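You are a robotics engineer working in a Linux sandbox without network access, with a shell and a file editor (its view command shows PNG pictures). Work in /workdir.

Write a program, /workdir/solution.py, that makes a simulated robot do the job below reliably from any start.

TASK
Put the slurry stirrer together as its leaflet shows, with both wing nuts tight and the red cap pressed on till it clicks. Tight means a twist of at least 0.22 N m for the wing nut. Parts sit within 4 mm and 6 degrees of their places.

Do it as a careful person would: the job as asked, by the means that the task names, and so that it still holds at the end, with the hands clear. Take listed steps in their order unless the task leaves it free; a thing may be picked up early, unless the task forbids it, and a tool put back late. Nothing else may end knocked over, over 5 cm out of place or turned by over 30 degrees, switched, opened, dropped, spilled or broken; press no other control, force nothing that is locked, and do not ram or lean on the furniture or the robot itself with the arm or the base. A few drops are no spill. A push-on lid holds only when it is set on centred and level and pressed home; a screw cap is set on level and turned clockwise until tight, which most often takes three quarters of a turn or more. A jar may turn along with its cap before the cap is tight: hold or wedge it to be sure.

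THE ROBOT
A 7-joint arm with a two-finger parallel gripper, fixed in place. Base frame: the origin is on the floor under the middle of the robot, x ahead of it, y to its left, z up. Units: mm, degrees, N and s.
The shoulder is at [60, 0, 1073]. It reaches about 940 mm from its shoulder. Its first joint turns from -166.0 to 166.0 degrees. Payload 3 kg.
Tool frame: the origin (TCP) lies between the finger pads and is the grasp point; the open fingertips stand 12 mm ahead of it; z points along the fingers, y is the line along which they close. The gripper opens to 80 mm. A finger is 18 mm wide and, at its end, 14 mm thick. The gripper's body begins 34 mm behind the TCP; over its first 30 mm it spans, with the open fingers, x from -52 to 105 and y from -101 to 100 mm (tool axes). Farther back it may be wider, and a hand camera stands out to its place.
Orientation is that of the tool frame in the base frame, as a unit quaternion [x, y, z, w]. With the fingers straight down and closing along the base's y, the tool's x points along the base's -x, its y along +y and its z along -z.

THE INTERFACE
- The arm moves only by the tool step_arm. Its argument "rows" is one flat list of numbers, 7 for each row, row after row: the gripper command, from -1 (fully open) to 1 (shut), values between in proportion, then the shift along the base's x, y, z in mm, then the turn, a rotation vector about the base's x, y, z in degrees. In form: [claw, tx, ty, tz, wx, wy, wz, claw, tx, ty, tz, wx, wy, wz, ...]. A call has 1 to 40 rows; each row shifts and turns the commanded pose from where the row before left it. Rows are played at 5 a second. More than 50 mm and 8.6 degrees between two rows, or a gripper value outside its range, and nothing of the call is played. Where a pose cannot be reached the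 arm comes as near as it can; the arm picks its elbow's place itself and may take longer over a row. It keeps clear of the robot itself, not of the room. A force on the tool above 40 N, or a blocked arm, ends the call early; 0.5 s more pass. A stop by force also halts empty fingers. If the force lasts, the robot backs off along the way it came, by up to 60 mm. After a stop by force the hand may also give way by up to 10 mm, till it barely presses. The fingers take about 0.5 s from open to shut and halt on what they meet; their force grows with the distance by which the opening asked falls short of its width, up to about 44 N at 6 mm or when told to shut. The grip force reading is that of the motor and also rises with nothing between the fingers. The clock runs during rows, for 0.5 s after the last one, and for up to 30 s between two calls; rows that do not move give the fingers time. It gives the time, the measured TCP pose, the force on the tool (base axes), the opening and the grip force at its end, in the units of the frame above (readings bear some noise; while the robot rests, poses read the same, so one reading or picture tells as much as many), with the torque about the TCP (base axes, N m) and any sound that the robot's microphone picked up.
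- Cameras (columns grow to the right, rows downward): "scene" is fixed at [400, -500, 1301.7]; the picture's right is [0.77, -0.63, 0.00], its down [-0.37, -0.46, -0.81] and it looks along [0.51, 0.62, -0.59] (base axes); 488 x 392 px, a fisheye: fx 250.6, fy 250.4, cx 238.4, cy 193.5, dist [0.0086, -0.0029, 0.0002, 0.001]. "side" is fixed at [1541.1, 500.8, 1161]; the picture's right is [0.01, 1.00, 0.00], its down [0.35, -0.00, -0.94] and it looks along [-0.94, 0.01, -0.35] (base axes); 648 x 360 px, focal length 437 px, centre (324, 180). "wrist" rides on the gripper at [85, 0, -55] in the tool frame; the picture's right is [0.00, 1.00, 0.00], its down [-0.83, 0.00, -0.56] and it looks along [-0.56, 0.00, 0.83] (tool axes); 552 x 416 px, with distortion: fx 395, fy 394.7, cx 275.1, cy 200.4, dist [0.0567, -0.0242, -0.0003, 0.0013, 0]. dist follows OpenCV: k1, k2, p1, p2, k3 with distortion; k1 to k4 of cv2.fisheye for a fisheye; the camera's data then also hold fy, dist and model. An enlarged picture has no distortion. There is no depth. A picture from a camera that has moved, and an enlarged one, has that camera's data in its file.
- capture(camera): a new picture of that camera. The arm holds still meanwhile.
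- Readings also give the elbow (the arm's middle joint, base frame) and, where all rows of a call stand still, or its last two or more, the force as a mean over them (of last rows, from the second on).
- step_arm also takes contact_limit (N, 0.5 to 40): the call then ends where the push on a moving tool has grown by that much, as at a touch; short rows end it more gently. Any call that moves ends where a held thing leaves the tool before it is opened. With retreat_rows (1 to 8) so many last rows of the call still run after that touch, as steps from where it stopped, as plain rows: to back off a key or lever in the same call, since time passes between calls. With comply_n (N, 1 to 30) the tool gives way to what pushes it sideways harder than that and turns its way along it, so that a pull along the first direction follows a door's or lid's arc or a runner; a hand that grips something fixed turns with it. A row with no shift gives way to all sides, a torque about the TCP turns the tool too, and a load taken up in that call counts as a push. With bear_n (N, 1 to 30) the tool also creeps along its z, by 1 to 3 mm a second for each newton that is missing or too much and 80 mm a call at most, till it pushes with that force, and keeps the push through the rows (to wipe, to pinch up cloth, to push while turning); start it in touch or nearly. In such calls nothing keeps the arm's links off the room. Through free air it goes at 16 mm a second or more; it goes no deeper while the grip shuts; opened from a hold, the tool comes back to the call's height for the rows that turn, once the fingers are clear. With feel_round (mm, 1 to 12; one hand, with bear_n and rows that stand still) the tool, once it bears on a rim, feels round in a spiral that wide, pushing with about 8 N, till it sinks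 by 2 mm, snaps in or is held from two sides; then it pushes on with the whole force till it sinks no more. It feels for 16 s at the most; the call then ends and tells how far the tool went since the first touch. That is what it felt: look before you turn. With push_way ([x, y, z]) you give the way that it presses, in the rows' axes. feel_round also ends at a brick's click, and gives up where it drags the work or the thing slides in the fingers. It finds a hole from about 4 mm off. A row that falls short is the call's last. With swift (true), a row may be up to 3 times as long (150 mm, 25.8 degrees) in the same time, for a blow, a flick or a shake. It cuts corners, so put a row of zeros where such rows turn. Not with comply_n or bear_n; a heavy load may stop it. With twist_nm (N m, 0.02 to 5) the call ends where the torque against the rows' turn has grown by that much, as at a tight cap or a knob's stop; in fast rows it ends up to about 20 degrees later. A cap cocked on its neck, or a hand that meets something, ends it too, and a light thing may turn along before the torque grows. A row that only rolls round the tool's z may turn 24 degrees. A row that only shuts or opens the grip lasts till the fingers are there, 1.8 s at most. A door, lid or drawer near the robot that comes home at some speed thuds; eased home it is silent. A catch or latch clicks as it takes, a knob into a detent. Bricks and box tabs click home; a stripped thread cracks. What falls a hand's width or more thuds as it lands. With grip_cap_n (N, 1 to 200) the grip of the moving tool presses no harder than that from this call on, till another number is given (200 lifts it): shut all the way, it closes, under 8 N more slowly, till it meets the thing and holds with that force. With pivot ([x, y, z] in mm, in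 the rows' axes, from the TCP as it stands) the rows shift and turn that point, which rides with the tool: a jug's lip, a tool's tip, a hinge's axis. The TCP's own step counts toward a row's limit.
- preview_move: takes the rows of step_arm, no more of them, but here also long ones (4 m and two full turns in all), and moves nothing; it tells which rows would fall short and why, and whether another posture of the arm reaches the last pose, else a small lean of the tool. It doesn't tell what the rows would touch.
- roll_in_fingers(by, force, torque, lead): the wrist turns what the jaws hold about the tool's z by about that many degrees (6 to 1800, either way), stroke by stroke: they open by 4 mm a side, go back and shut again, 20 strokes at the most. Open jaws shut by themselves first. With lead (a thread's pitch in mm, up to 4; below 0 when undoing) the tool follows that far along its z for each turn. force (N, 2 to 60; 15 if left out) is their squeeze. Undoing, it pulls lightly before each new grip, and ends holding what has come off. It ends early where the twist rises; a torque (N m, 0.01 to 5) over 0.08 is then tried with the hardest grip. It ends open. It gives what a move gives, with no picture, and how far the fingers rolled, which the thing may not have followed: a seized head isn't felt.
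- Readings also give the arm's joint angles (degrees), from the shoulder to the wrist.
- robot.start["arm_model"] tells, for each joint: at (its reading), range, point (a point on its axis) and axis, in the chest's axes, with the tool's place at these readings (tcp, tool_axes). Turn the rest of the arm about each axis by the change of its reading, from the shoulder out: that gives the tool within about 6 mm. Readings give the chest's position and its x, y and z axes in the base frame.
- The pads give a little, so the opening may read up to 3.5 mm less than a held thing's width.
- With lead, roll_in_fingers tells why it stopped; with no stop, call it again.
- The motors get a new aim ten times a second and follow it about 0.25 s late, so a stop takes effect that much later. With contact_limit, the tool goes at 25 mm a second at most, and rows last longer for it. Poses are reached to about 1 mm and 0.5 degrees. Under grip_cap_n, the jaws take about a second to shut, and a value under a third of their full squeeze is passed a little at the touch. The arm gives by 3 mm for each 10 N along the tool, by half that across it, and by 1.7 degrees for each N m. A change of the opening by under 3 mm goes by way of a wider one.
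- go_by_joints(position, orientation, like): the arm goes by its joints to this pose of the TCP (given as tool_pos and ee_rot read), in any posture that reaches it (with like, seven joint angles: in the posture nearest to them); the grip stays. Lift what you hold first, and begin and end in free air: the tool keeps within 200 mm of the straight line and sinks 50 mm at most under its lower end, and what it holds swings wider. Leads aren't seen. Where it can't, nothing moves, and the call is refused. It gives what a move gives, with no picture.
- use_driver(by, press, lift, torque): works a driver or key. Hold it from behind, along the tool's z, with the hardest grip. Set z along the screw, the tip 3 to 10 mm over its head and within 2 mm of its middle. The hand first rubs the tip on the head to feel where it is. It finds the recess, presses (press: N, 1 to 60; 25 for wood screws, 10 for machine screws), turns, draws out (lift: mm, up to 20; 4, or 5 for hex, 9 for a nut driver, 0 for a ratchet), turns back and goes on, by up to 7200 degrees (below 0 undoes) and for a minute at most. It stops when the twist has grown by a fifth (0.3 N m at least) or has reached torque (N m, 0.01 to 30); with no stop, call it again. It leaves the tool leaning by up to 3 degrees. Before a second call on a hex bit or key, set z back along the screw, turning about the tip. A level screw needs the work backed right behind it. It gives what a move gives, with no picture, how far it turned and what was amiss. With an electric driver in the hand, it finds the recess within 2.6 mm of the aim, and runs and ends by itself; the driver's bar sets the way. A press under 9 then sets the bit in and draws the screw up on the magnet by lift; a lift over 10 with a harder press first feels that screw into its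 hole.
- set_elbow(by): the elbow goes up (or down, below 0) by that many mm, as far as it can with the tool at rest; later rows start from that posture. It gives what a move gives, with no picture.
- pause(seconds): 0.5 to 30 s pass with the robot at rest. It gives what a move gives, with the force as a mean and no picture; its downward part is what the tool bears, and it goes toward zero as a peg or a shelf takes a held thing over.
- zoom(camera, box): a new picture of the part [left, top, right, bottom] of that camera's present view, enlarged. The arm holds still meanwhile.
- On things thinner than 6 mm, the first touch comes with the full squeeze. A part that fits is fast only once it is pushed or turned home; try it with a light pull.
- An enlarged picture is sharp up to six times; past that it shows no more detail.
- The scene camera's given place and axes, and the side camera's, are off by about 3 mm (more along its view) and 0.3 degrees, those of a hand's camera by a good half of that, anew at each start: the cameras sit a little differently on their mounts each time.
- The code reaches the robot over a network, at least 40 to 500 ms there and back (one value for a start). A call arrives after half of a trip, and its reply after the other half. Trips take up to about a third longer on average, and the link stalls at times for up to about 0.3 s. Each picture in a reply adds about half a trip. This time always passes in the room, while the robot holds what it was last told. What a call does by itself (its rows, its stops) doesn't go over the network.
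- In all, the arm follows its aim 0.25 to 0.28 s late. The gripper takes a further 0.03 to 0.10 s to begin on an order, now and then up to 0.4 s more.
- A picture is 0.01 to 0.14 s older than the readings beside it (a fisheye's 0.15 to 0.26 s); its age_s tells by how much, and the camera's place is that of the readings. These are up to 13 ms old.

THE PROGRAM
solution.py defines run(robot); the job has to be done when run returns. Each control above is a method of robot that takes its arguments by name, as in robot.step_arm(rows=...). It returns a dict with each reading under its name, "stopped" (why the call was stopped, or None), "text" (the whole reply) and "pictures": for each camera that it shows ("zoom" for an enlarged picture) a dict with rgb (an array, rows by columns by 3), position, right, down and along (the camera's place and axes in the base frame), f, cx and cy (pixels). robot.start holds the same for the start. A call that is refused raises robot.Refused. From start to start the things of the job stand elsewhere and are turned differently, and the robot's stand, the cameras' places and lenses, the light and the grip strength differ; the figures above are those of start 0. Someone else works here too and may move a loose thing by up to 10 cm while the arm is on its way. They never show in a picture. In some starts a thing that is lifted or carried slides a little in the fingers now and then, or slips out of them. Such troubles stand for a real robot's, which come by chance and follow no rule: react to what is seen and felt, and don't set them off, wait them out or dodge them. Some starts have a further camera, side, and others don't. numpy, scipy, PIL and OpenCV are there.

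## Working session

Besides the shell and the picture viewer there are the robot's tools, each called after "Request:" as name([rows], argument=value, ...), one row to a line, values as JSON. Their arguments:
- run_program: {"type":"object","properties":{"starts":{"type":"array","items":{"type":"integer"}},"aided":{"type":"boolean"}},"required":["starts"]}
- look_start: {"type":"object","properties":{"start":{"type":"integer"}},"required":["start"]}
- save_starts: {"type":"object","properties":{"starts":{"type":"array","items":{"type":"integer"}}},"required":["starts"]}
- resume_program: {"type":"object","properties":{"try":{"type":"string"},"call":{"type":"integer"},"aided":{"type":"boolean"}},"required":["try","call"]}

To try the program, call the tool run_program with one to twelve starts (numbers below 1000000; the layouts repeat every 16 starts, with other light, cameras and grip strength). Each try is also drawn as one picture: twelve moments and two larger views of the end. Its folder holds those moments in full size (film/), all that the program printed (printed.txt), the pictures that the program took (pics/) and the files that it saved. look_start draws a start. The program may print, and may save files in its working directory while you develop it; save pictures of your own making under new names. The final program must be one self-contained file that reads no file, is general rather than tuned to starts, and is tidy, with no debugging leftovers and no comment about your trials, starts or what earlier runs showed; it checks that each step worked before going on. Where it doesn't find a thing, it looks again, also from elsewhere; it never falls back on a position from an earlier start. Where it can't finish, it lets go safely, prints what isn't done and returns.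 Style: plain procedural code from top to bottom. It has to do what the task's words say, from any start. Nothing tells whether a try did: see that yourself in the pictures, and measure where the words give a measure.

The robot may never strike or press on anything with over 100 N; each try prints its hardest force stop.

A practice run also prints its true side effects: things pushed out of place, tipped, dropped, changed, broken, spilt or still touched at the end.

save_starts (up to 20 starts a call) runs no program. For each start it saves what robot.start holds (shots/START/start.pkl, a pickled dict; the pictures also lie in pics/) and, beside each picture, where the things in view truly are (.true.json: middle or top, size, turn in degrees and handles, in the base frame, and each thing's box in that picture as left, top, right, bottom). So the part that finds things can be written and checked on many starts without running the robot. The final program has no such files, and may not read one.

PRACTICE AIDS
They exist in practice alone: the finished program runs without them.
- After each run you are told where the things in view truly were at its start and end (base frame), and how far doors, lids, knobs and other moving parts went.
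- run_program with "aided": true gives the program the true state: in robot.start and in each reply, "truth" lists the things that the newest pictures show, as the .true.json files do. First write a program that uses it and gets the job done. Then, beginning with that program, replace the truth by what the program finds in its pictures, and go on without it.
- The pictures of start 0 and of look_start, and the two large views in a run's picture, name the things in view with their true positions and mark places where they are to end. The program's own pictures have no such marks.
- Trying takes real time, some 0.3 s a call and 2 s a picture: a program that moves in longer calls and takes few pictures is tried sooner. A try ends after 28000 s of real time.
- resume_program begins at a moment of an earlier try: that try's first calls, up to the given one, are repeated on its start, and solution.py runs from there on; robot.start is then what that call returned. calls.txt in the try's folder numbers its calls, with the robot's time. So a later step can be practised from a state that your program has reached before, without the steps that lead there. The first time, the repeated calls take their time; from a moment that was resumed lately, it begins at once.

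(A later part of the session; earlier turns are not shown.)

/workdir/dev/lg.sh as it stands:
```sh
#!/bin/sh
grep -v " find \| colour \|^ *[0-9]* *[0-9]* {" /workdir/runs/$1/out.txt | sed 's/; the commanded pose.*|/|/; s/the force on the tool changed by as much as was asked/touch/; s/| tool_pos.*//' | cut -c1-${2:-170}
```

Request:
run_program(starts=[32,33,35,37,41,42,43,46], aided=true)

```text
start 32: the program ran to its end; ended at 1302 s after 586 calls; force stops 0; side effects: none; picture: runs/021_start32/film.png
truly, at the start (base frame, mm): small stirrer bowl middle [330.0, 778.0, 795.0], turned -45.0 degrees; stirrer paddle middle [681.0, 504.0, 820.0], turned -40.0 degrees; bridge bar middle [377.0, 511.0, 766.0], turned -43.0 degrees; crank middle [593.0, 237.0, 773.0], turned -174.0 degrees; wing nut middle [156.0, 720.0, 772.0], turned 108.0 degrees; wing nut middle [110.0, 654.0, 763.0], turned 165.0 degrees; shaft cap middle [370.0, 379.0, 759.0], turned -88.0 degrees; plywood work board middle [448.0, 582.0, 754.0], turned -45.0 degrees; stirrer stand middle [483.0, 617.0, 819.0], turned -45.0 degrees
truly, at the end (base frame, mm): small stirrer bowl middle [484.0, 619.0, 807.0], turned -30.0 degrees; stirrer paddle middle [484.0, 618.0, 836.0], turned 45.0 degrees; bridge bar middle [484.0, 617.0, 863.0], turned 135.0 degrees; crank middle [593.0, 237.0, 773.0], turned -174.0 degrees; wing nut middle [129.0, 721.0, 765.0], turned 149.0 degrees; wing nut middle [110.0, 654.0, 763.0], turned 165.0 degrees; shaft cap middle [370.0, 379.0, 759.0], turned -88.0 degrees

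start 33: the program ran to its end; ended at 1574 s after 773 calls; force stops 0; side effects: none; picture: runs/021_start33/film.png
truly, at the start (base frame, mm): small stirrer bowl middle [583.0, 417.0, 795.0], turned -90.0 degrees; stirrer paddle middle [675.0, -32.0, 820.0], turned 6.0 degrees; bridge bar middle [428.0, 195.0, 766.0], turned -88.0 degrees; crank middle [483.0, -16.0, 782.0], turned -100.0 degrees; wing nut middle [467.0, 524.0, 759.0], turned -4.0 degrees; wing nut middle [342.0, 239.0, 763.0], turned 73.0 degrees; shaft cap middle [561.0, 5.0, 768.0], turned 6.0 degrees; plywood work board middle [528.0, 195.0, 754.0], turned -90.0 degrees; stirrer stand middle [578.0, 195.0, 819.0], turned -90.0 degrees
truly, at the end (base frame, mm): small stirrer bowl middle [579.0, 195.0, 807.0], turned -82.0 degrees; stirrer paddle middle [579.0, 196.0, 836.0], turned -90.0 degrees; bridge bar middle [579.0, 195.0, 863.0], turned -90.0 degrees; crank middle [483.0, -16.0, 782.0], turned -100.0 degrees; wing nut middle [467.0, 524.0, 759.0], turned -4.0 degrees; wing nut middle [579.0, 297.0, 883.0], turned 30.0 degrees; shaft cap middle [561.0, 5.0, 768.0], turned 6.0 degrees; low brown carton middle [533.0, 675.0, 797.0], turned 90.0 degrees; plywood work board middle [528.0, 195.0, 754.0], turned -90.0 degrees; stirrer stand middle [578.0, 195.0, 819.0], turned -90.0 degrees; pink serving spoon middle [814.0, 448.0, 757.0], turned -7.0 degrees

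start 35: the program ran to its end; ended at 919 s after 504 calls; force stops 0; side effects: none; picture: runs/021_start35/film.png
truly, at the start (base frame, mm): small stirrer bowl middle [672.0, -153.0, 795.0], turned -135.0 degrees; stirrer paddle middle [432.0, -534.0, 820.0], turned -82.0 degrees; bridge bar middle [405.0, -200.0, 766.0], turned -133.0 degrees; crank middle [368.0, -410.0, 782.0], turned -176.0 degrees; wing nut middle [406.0, -89.0, 765.0], turned -43.0 degrees; wing nut middle [622.0, 0.0, 772.0], turned -115.0 degrees; shaft cap middle [266.0, -214.0, 759.0], turned 173.0 degrees; stirrer leaflet middle [129.0, -742.0, 883.0], turned -118.0 degrees; stirrer stand middle [511.0, -306.0, 819.0], turned -135.0 degrees; plywood work board middle [476.0, -271.0, 754.0], turned -135.0 degrees
truly, at the end (base frame, mm): small stirrer bowl middle [513.0, -306.0, 807.0], turned 142.0 degrees; stirrer paddle middle [513.0, -306.0, 836.0], turned -135.0 degrees; bridge bar middle [512.0, -306.0, 863.0], turned -135.0 degrees; crank middle [494.0, -326.0, 895.0], turned -134.0 degrees; wing nut middle [584.0, -235.0, 883.0], turned -13.0 degrees; wing nut middle [439.0, -378.0, 883.0], turned 149.0 degrees; shaft cap middle [513.0, -306.0, 898.0], turned -99.0 degrees; plywood work board middle [476.0, -271.0, 754.0], turned -135.0 degrees; stirrer stand middle [511.0, -306.0, 819.0], turned -135.0 degrees

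start 37: the program ran to its end; ended at 1410 s after 689 calls; force stops 0; side effects: none; picture: runs/021_start37/film.png
truly, at the start (base frame, mm): small stirrer bowl middle [294.0, 813.0, 795.0], turned -45.0 degrees; stirrer paddle middle [600.0, 518.0, 820.0], turned 113.0 degrees; bridge bar middle [342.0, 547.0, 766.0], turned -43.0 degrees; crank middle [540.0, 435.0, 782.0], turned 139.0 degrees; wing nut middle [116.0, 714.0, 772.0], turned 35.0 degrees; shaft cap middle [288.0, 524.0, 768.0], turned 162.0 degrees
truly, at the end (base frame, mm): small stirrer bowl middle [448.0, 653.0, 807.0], turned -30.0 degrees; stirrer paddle middle [448.0, 653.0, 836.0], turned 135.0 degrees; bridge bar middle [276.0, 755.0, 766.0], turned 60.0 degrees; crank middle [540.0, 435.0, 782.0], turned 139.0 degrees; wing nut middle [116.0, 714.0, 772.0], turned 35.0 degrees; wing nut middle [182.0, 777.0, 772.0], turned 144.0 degrees; shaft cap middle [288.0, 524.0, 768.0], turned 162.0 degrees; plywood work board middle [412.0, 617.0, 754.0], turned -45.0 degrees; stirrer stand middle [448.0, 653.0, 819.0], turned -45.0 degrees; low brown carton middle [76.0, 960.0, 797.0], turned 135.0 degrees; pink serving spoon middle [437.0, 996.0, 757.0], turned 54.0 degrees

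start 41: the program ran to its end; ended at 1226 s after 943 calls; force stops 0; side effects: none; picture: runs/021_start41/film.png
truly, at the start (base frame, mm): small stirrer bowl middle [400.0, 707.0, 795.0], turned -45.0 degrees; stirrer paddle middle [723.0, 412.0, 820.0], turned -25.0 degrees; bridge bar middle [390.0, 428.0, 766.0], turned 152.0 degrees; crank middle [533.0, 318.0, 782.0], turned 169.0 degrees; wing nut middle [229.0, 641.0, 772.0], turned 23.0 degrees; wing nut middle [180.0, 589.0, 759.0], turned -73.0 degrees; shaft cap middle [635.0, 228.0, 768.0], turned 123.0 degrees; plywood work board middle [518.0, 511.0, 754.0], turned -45.0 degrees; stirrer stand middle [554.0, 547.0, 819.0], turned -45.0 degrees
truly, at the end (base frame, mm): small stirrer bowl middle [552.0, 548.0, 807.0], turned -45.0 degrees; stirrer paddle middle [551.0, 548.0, 836.0], turned -45.0 degrees; bridge bar middle [552.0, 546.0, 863.0], turned 135.0 degrees; crank middle [570.0, 528.0, 895.0], turned -45.0 degrees; wing nut middle [481.0, 618.0, 883.0], turned 58.0 degrees; wing nut middle [625.0, 473.0, 883.0], turned -140.0 degrees; shaft cap middle [551.0, 548.0, 898.0], turned -118.0 degrees; plywood work board middle [518.0, 511.0, 754.0], turned -45.0 degrees; stirrer stand middle [553.0, 546.0, 819.0], turned -45.0 degrees

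start 42: the program crashed; ended at 1319 s after 950 calls; force stops 0; side effects: none; picture: runs/021_start42/film.png
truly, at the start (base frame, mm): small stirrer bowl middle [365.0, 742.0, 795.0], turned -45.0 degrees; stirrer paddle middle [693.0, 468.0, 820.0], turned -137.0 degrees; bridge bar middle [412.0, 476.0, 766.0], turned -43.0 degrees; crank middle [434.0, 320.0, 773.0], turned -29.0 degrees; wing nut middle [319.0, 616.0, 772.0], turned 42.0 degrees; wing nut middle [217.0, 534.0, 759.0], turned -25.0 degrees; shaft cap middle [363.0, 390.0, 759.0], turned 1.0 degrees; plywood work board middle [483.0, 547.0, 754.0], turned -45.0 degrees; stirrer stand middle [518.0, 582.0, 819.0], turned -45.0 degrees
truly, at the end (base frame, mm): small stirrer bowl middle [517.0, 584.0, 807.0], turned -30.0 degrees; stirrer paddle middle [517.0, 584.0, 836.0], turned 135.0 degrees; bridge bar middle [516.0, 583.0, 863.0], turned -45.0 degrees; crank middle [584.0, 337.0, 782.0], turned 150.0 degrees; wing nut middle [445.0, 654.0, 883.0], turned 60.0 degrees; wing nut middle [589.0, 510.0, 883.0], turned -131.0 degrees; shaft cap middle [363.0, 390.0, 759.0], turned 1.0 degrees; stirrer leaflet middle [950.0, 208.0, 883.0], turned -28.0 degrees; stirrer stand middle [517.0, 582.0, 819.0], turned -45.0 degrees; plywood work board middle [483.0, 546.0, 754.0], turned -45.0 degrees
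Traceback (most recent call last):
  File "solution.py", line 1256, in persist
    if step(troubled):
       ~~~~^^^^^^^^^^
  File "solution.py", line 1277, in fit_part
    if not put_on(name):
           ~~~~~~^^^^^^
  File "solution.py", line 1224, in put_on
    take(name)
    ~~~~^^^^^^
  File "solution.py", line 1027, in take
    grip, width = choose_hold(name)
                  ~~~~~~~~~~~^^^^^^
  File "solution.py", line 963, in choose_hold
    if in_reach(pose @ inv(grip)) and in_reach(goal @ inv(grip)):
                                      ~~~~~~~~^^^^^^^^^^^^^^^^^^
  File "solution.py", line 504, in in_reach
    text = STATE['robot'].preview_move(rows=rows)['text']
           ^^^^^^^^^^^^^^^^^^^^^^^^^^^
  File "solution.py", line 1314, in __getattr__
    if s.n>CAP_CALLS: raise RuntimeError('dev: too many calls')
                      ^^^^^^^^^^^^^^^^^^^^^^^^^^^^^^^^^^^^^^^^^
RuntimeError: dev: too many calls

During handling of the above exception, another exception occurred:

Traceback (most recent call last):
  File "solution.py", line 1329, in run
    try: _run(Logged(robot))
         ~~~~^^^^^^^^^^^^^^^
  File "solution.py", line 1295, in run
    persist(functools.partial(fit_part, name), name, 10)
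    ~~~~~~~^^^^^^^^^^^^^^^^^^^^^^^^^^^^^^^^^^^^^^^^^^^^^
  File "solution.py", line 1259, in persist
    except (Trouble, STATE['robot'].Refused) as trouble:
                     ^^^^^^^^^^^^^^^^^^^^^^
  File "solution.py", line 1314, in __getattr__
    if s.n>CAP_CALLS: raise RuntimeError('dev: too many calls')
                      ^^^^^^^^^^^^^^^^^^^^^^^^^^^^^^^^^^^^^^^^^
RuntimeError: dev: too many calls

start 43: the program ran to its end; ended at 1246 s after 690 calls; force stops 0; side effects: none; picture: runs/021_start43/film.png
truly, at the start (base frame, mm): small stirrer bowl middle [330.0, 707.0, 795.0], turned -45.0 degrees; stirrer paddle middle [692.0, 471.0, 820.0], turned 137.0 degrees; bridge bar middle [386.0, 373.0, 766.0], turned -62.0 degrees; crank middle [584.0, 187.0, 780.0], turned 131.0 degrees; wing nut middle [293.0, 534.0, 772.0], turned 163.0 degrees; wing nut middle [170.0, 530.0, 763.0], turned 114.0 degrees; shaft cap middle [658.0, 325.0, 768.0], turned -20.0 degrees; plywood work board middle [448.0, 511.0, 754.0], turned -45.0 degrees; stirrer stand middle [483.0, 547.0, 819.0], turned -45.0 degrees
truly, at the end (base frame, mm): small stirrer bowl middle [484.0, 546.0, 807.0], turned 52.0 degrees; stirrer paddle middle [484.0, 546.0, 836.0], turned 45.0 degrees; bridge bar middle [483.0, 547.0, 863.0], turned 135.0 degrees; crank middle [503.0, 527.0, 895.0], turned -44.0 degrees; wing nut middle [411.0, 619.0, 883.0], turned -107.0 degrees; wing nut middle [555.0, 474.0, 883.0], turned -135.0 degrees; shaft cap middle [484.0, 546.0, 898.0], turned 147.0 degrees; plywood work board middle [448.0, 511.0, 754.0], turned -45.0 degrees; stirrer stand middle [483.0, 546.0, 819.0], turned -45.0 degrees

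start 46: the program ran to its end; ended at 828 s after 484 calls; force stops 0; side effects: none; picture: runs/021_start46/film.png
truly, at the start (base frame, mm): small stirrer bowl middle [336.0, 745.0, 795.0], turned -136.0 degrees; stirrer paddle middle [748.0, 466.0, 819.0], turned 52.0 degrees; bridge bar middle [365.0, 462.0, 766.0], turned -65.0 degrees; crank middle [586.0, 412.0, 782.0], turned -148.0 degrees; wing nut middle [209.0, 562.0, 772.0], turned -58.0 degrees; wing nut middle [262.0, 432.0, 763.0], turned -36.0 degrees; shaft cap middle [682.0, 356.0, 768.0], turned -126.0 degrees
truly, at the end (base frame, mm): small stirrer bowl middle [484.0, 547.0, 807.0], turned -150.0 degrees; stirrer paddle middle [484.0, 546.0, 836.0], turned -47.0 degrees; bridge bar middle [483.0, 547.0, 863.0], turned -45.0 degrees; crank middle [503.0, 527.0, 895.0], turned -46.0 degrees; wing nut middle [412.0, 619.0, 883.0], turned 55.0 degrees; wing nut middle [555.0, 473.0, 883.0], turned -112.0 degrees; shaft cap middle [484.0, 546.0, 898.0], turned 21.0 degrees; plywood work board middle [448.0, 511.0, 754.0], turned -45.0 degrees; stirrer stand middle [484.0, 546.0, 819.0], turned -45.0 degrees
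```

```bash
cd /workdir; cat > dev/ls.sh <<'EOF'
#!/bin/sh
# short log: run, first call, last call
/workdir/dev/lg.sh $1 400 | awk -v a=${2:-0} -v b=${3:-9999} '$1>=a && $1<=b' | grep -v "^ *[0-9]* *[0-9]*      [a-z]\| stroke w\| thread push\| thread turned\| > stopped in row [0-9]*: touch|  \| stand \[.*score 0.[5-9]\| base .*score 0.[4-9]\| torque grew" | sed 's/  */ /g; s/\[ /[/g; s/ \]/]/g; s/| lowest.*//' | cut -c1-${4:-140}
EOF
chmod +x dev/ls.sh; dev/ls.sh 021_start32 170
```

```text
 170 378 bowl [-0.54 -0.63 0.73 -0.12 -0.15 -0.05] score 0.63
 170 378 paddle [-0.98 -1.8 0.42 0.09 0.06 0.16] score 0.58
 170 378 bar inspected at [0.98 0.08 96.61] tilt 0.39 yaw -0.10 score 0.72
 170 378 DONE bar
 172 378 first nut hold 18 [-3. -1. 16.] cost 90.27 doubt 0 pick [25. 17. 123.] place [-8. -29. -15.] at [222. -125. 0.] tilt 0
 177 398 first nut before the grasp [-0.84 0.23 -0.16 -0.27 -0.25 0.19] score 0.60
 179 404 first nut reached, off by [-0.29 -0.32 0.37 0.11 0.06 0.06]
 180 406 first nut grasp width 16.20 of 18 force 27.00 [0.4, 0.4, -0.1]
 181 407 The first nut: it slipped out of the fingers.
 190 423 bowl [0.19 0.12 -0.01 0.09 -0.07 -0.14] score 0.62
 190 423 paddle [-0.13 -0.06 0.17 0.06 0.05 -0.03] score 0.52
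 190 423 bar [0.09 -0.08 -0.03 0.19 -0.05 0.07] score 0.72
 190 423 first nut inspected at [-89.95 -22.46 96.43] tilt 1.06 yaw -46.11 score 0.11
 244 529 The first nut: there is no room to take hold of it.
 252 558 bowl [0.12 -0.24 -0. -0.08 -0.08 0.23] score 0.63
 252 558 paddle [0.09 -0.05 -0.1 -0.07 0.05 0.06] score 0.56
 252 558 bar [0.09 -0.03 -0.03 -0.02 -0. 0.02] score 0.72
 252 558 first nut inspected at [-106.68 -3.56 104.62] tilt 1.80 yaw -86.52 score 0.09
 282 610 first nut hold 18 [-2. -2. 21.] cost 158.44 doubt 14 pick [18. -14. -42.] place [4. -6. 210.] at [-102. -0. 118.] tilt 0
 287 645 first nut before the grasp [-2.75 -5.39 -1.47 0.18 -0. 0.44] score 0.08
 287 645 The first nut: it is no longer where it was.
 296 660 bowl [-0.29 0.04 0.18 -0.01 0.04 -0.18] score 0.63
 296 660 paddle [-0.25 -0.14 0.23 0.03 -0.02 0.02] score 0.54
 296 660 bar [-0.15 0.11 -0.08 -0.06 -0.13 -0.11] score 0.73
 296 660 first nut inspected at [-98.52 -16.8 96.] tilt 4.41 yaw -75.72 score 0.11
 324 711 The first nut: there is no room to take hold of it.
 332 738 bowl [0.08 0.08 -0.15 0.04 0.01 0.52] score 0.63
 332 738 paddle [0.07 -0. -0.1 -0.12 0.03 -0.02] score 0.52
 332 738 bar [0.12 -0.01 -0.1 0.02 0.01 -0.01] score 0.73
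 332 738 first nut inspected at [-110.08 -1.88 111.2] tilt 0.65 yaw 111.80 score 0.10
 362 790 first nut hold 18 [-2. -2. 21.] cost 158.18 doubt 14 pick [18. -14. -42.] place [4. -6. 210.] at [-102. -0. 118.] tilt 0
 367 825 first nut before the grasp [-2.73 -4.32 -1.7 0.46 0.21 0.28] score 0.09
 367 825 The first nut: it is no longer where it was.
 376 839 bowl [0.01 -0.17 0.03 -0.08 0.02 -0.72] score 0.64
 376 839 paddle [-0.03 0.02 0.04 0.1 -0.02 0.02] score 0.55
 376 839 bar [-0.08 0.06 -0.01 -0.04 0.12 0.05] score 0.72
 376 839 first nut inspected at [-105.77 -7.83 109.45] tilt 2.34 yaw 98.06 score 0.08
 408 900 The first nut: there is no room to take hold of it.
 416 925 bowl [0.23 -0.03 -0.09 -0. -0.1 -0.04] score 0.62
 416 925 paddle [0.15 -0.01 -0.2 -0.18 0.07 -0.03] score 0.56
 416 925 bar [0.15 0.02 -0.07 0.02 -0.04 -0.01] score 0.72
 416 925 first nut inspected at [-105.67 -8.67 109.81] tilt 1.28 yaw 98.44 score 0.09
 444 977 The first nut: there is no room to take hold of it.
 452 1004 bowl [-0.21 0.31 -0.03 0.11 0.1 0.] score 0.63
 452 1004 paddle [-0.11 0.13 0.13 0.22 -0.1 0.02] score 0.52
 452 1004 bar [-0.01 0.08 -0.04 0.09 -0.06 -0.] score 0.73
 452 1004 first nut inspected at [-90.41 -22.89 97.13] tilt 0.51 yaw -48.91 score 0.12
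 480 1055 The first nut: there is no room to take hold of it.
 488 1082 bowl [0.01 -0.03 0.02 -0.01 0.01 -0.05] score 0.63
 488 1082 paddle [-0.01 -0.05 0.05 -0. 0.01 -0.07] score 0.52
 488 1082 bar [-0.01 -0.01 0.02 -0.02 0. -0.03] score 0.72
 488 1082 first nut inspected at [-109.87 -2.51 111.59] tilt 0.49 yaw -68.09 score 0.09
 544 1195 The first nut: there is no room to take hold of it.
 552 1228 bowl [0.06 -0.06 -0.12 -0.04 -0.05 0.3] score 0.63
 552 1228 paddle [-0.01 -0.1 -0.05 -0.06 0.07 0.11] score 0.52
 552 1228 bar [-0.03 -0.08 -0.04 -0.02 -0.03 0.03] score 0.73
 552 1228 first nut inspected at [-109.96 0.01 109.31] tilt 0.70 yaw 112.36 score 0.09
 582 1284 The first nut: there is no room to take hold of it.
 582 1284 Stopping: the first nut could not be dealt with.
 586 1302 Not done: first nut, second nut, crank, cap
```

```bash
cd /workdir; dev/ls.sh 021_start33 270 | head -60
```

```text
 273 501 bowl [0.14 -0.13 -0.11 0.03 -0.06 0.02] score 0.62
 273 501 paddle [0.18 -0.1 -0.07 0.07 -0.05 0.03] score 0.54
 273 501 bar [-0. -0.11 -0.04 -0.04 -0.04 -0.1] score 0.71
 273 501 first nut inspected at [-102.02 -0.1 117.42] tilt 0.42 yaw -30.20 score 0.60
 277 510 first nut before the grasp [-0. -0.48 0.68 -0.2 -0.07 0.12] score 0.61
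 278 514 first nut reached, off by [1. 0.83 0.73 0.25 -0.13 0.29]
 343 622 tighten [-0.06 -0.04 -0.01 0.06 0.08 0.09 0.1 0.13 0.12 0.17 0.2 0.15 0.25 0.28 0.28 0.29 0.35 0.46 0.39] 16.80 [-0.9, 1.5, 0.7]
 352 634 bowl [-0.15 0.06 0.23 -0.03 0.05 -0.27] score 0.62
 352 634 paddle [-0.08 0.12 0.2 -0.02 -0.01 -0.07] score 0.52
 352 634 bar [0.06 0.08 0.01 -0.04 0.04 -0.04] score 0.71
 352 634 first nut inspected at [-101.83 -0.55 110.8] tilt 0.44 yaw 119.77 score 0.52
 352 634 DONE first nut
 354 634 second nut hold 42 [-2. 7. 12.] cost 228.73 doubt 6 pick [30. -2. 266.] place [-22. 21. 47.] at [-170. -146. 9.] tilt 90
 359 657 second nut before the grasp [-8.39 8.22 -0.51 0.56 0.51 -2.03] score 0.14
 359 657 The second nut: it is no longer where it was.
 369 676 bowl [0.09 0.1 -0.18 0.12 0. 0.2] score 0.64
 369 676 paddle [0.14 0.04 -0.01 0.02 -0.07 0.03] score 0.52
 369 676 bar [-0.15 0.01 -0. 0.15 0.02 0.05] score 0.73
 369 676 first nut [0.17 0.04 -0.02 -0. -0.31 -0.36] score 0.57
 369 676 second nut inspected at [110.42 -14.87 101.8] tilt 1.52 yaw -179.60 score 0.12
 407 740 second nut hold 42 [-2. 7. 12.] cost 228.55 doubt 8 pick [31. -2. 265.] place [-23. 21. 48.] at [-168. -148. 9.] tilt 89
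 412 774 second nut before the grasp [-7.24 12.42 -0.32 -0.98 1.81 2.16] score 0.15
 412 774 The second nut: it is no longer where it was.
 422 794 bowl [-0.01 -0.2 0.02 -0.17 -0.01 -0.2] score 0.62
 422 794 paddle [-0.13 -0.1 -0.09 -0.1 0.06 -0.04] score 0.54
 422 794 bar [0.04 0. -0.05 -0.08 -0. -0.01] score 0.70
 422 794 first nut [-0.11 -0.07 -0.09 -0.1 -0.09 0.04] score 0.57
 422 794 second nut inspected at [109.94 -15.44 101.36] tilt 1.27 yaw 160.48 score 0.12
 452 843 second nut hold 42 [-2. 7. 12.] cost 228.64 doubt 6 pick [30. -2. 266.] place [-22. 21. 47.] at [-170. -145. 9.] tilt 90
 456 874 The second nut: something was in the way.
 466 893 bowl [0.01 0.08 0.01 0.09 -0.01 0.22] score 0.62
 466 893 paddle [0.05 0.02 -0.01 0.07 0.06 0.] score 0.55
 466 893 bar [0.09 -0.01 -0.04 -0.01 -0.08 -0.03] score 0.72
 466 893 first nut [0.26 -0.04 -0.02 -0.09 -0.12 0.16] score 0.58
 466 893 second nut inspected at [109.53 -15.46 100.66] tilt 1.43 yaw 157.85 score 0.11
 496 941 second nut hold 42 [-2. 7. 12.] cost 234.37 doubt 6 pick [23. -2. 266.] place [-17. 15. 47.] at [-168. -148. 9.] tilt 90
 500 973 The second nut: something was in the way.
 510 992 bowl [-0.03 0.03 -0. -0. 0.01 -0.46] score 0.63
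 510 992 paddle [-0.05 0.05 0.06 0.1 0.02 0.02] score 0.54
 510 992 bar [0.1 0.05 -0.09 0.14 -0.06 0.13] score 0.72
 510 992 first nut [-0.01 0.05 0.02 -0. -0.19 -0.08] score 0.55
 510 992 second nut inspected at [101.07 -8.39 108.58] tilt 0.96 yaw 31.05 score 0.10
 540 1041 second nut hold 42 [-2. 6. 12.] cost 265.23 doubt 6 pick [15. -1. 266.] place [-11. 10. 47.] at [-170. -146. 9.] tilt 90
 545 1073 second nut before the grasp [9.38 6.69 -2.27 0.52 0.65 0.65] score 0.11
 545 1073 The second nut: it is no longer where it was.
 555 1092 bowl [-0.02 0.06 -0.06 0.06 0.03 -0.45] score 0.64
 555 1092 paddle [0. 0.02 -0. -0.08 0.04 -0.01] score 0.54
 555 1092 bar [-0.02 -0.03 -0.04 0.03 0.05 -0.01] score 0.72
 555 1092 first nut [0.08 -0.04 0.01 -0.05 0. 0.06] score 0.58
 555 1092 second nut inspected at [109.99 -15.15 100.83] tilt 0.47 yaw 158.41 score 0.13
 585 1142 second nut hold 42 [-2. 7. 12.] cost 239.66 doubt 6 pick [30. -2. 266.] place [-22. 20. 47.] at [-170. -146. 9.] tilt 90
 590 1174 second nut before the grasp [-9.07 8.15 -0.42 -1.4 -0.45 -3.51] score 0.14
 590 1174 The second nut: it is no longer where it was.
 600 1194 bowl [0.1 -0.2 -0.05 -0.11 -0.06 0.4] score 0.62
 600 1194 paddle [0.09 -0.16 -0.07 -0.01 -0.06 -0.02] score 0.54
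 600 1194 bar [0.06 -0.01 -0.04 -0.08 -0.02 -0.02] score 0.71
 600 1194 first nut [0.04 0.03 -0.05 0.04 -0.05 -0.03] score 0.57
 600 1194 second nut inspected at [100.6 -9.15 109.19] tilt 0.60 yaw -152.08 score 0.10
 630 1242 second nut hold 42 [-2. 7. 12.] cost 223.70 doubt 6 pick [23. -2. 266.] place [-17. 15. 47.] at [-170. -146. 9.] tilt 90
 635 1273 second nut before the grasp [6.32 11.17 -2.63 0.08 0.08 -2.27] score 0.12
```

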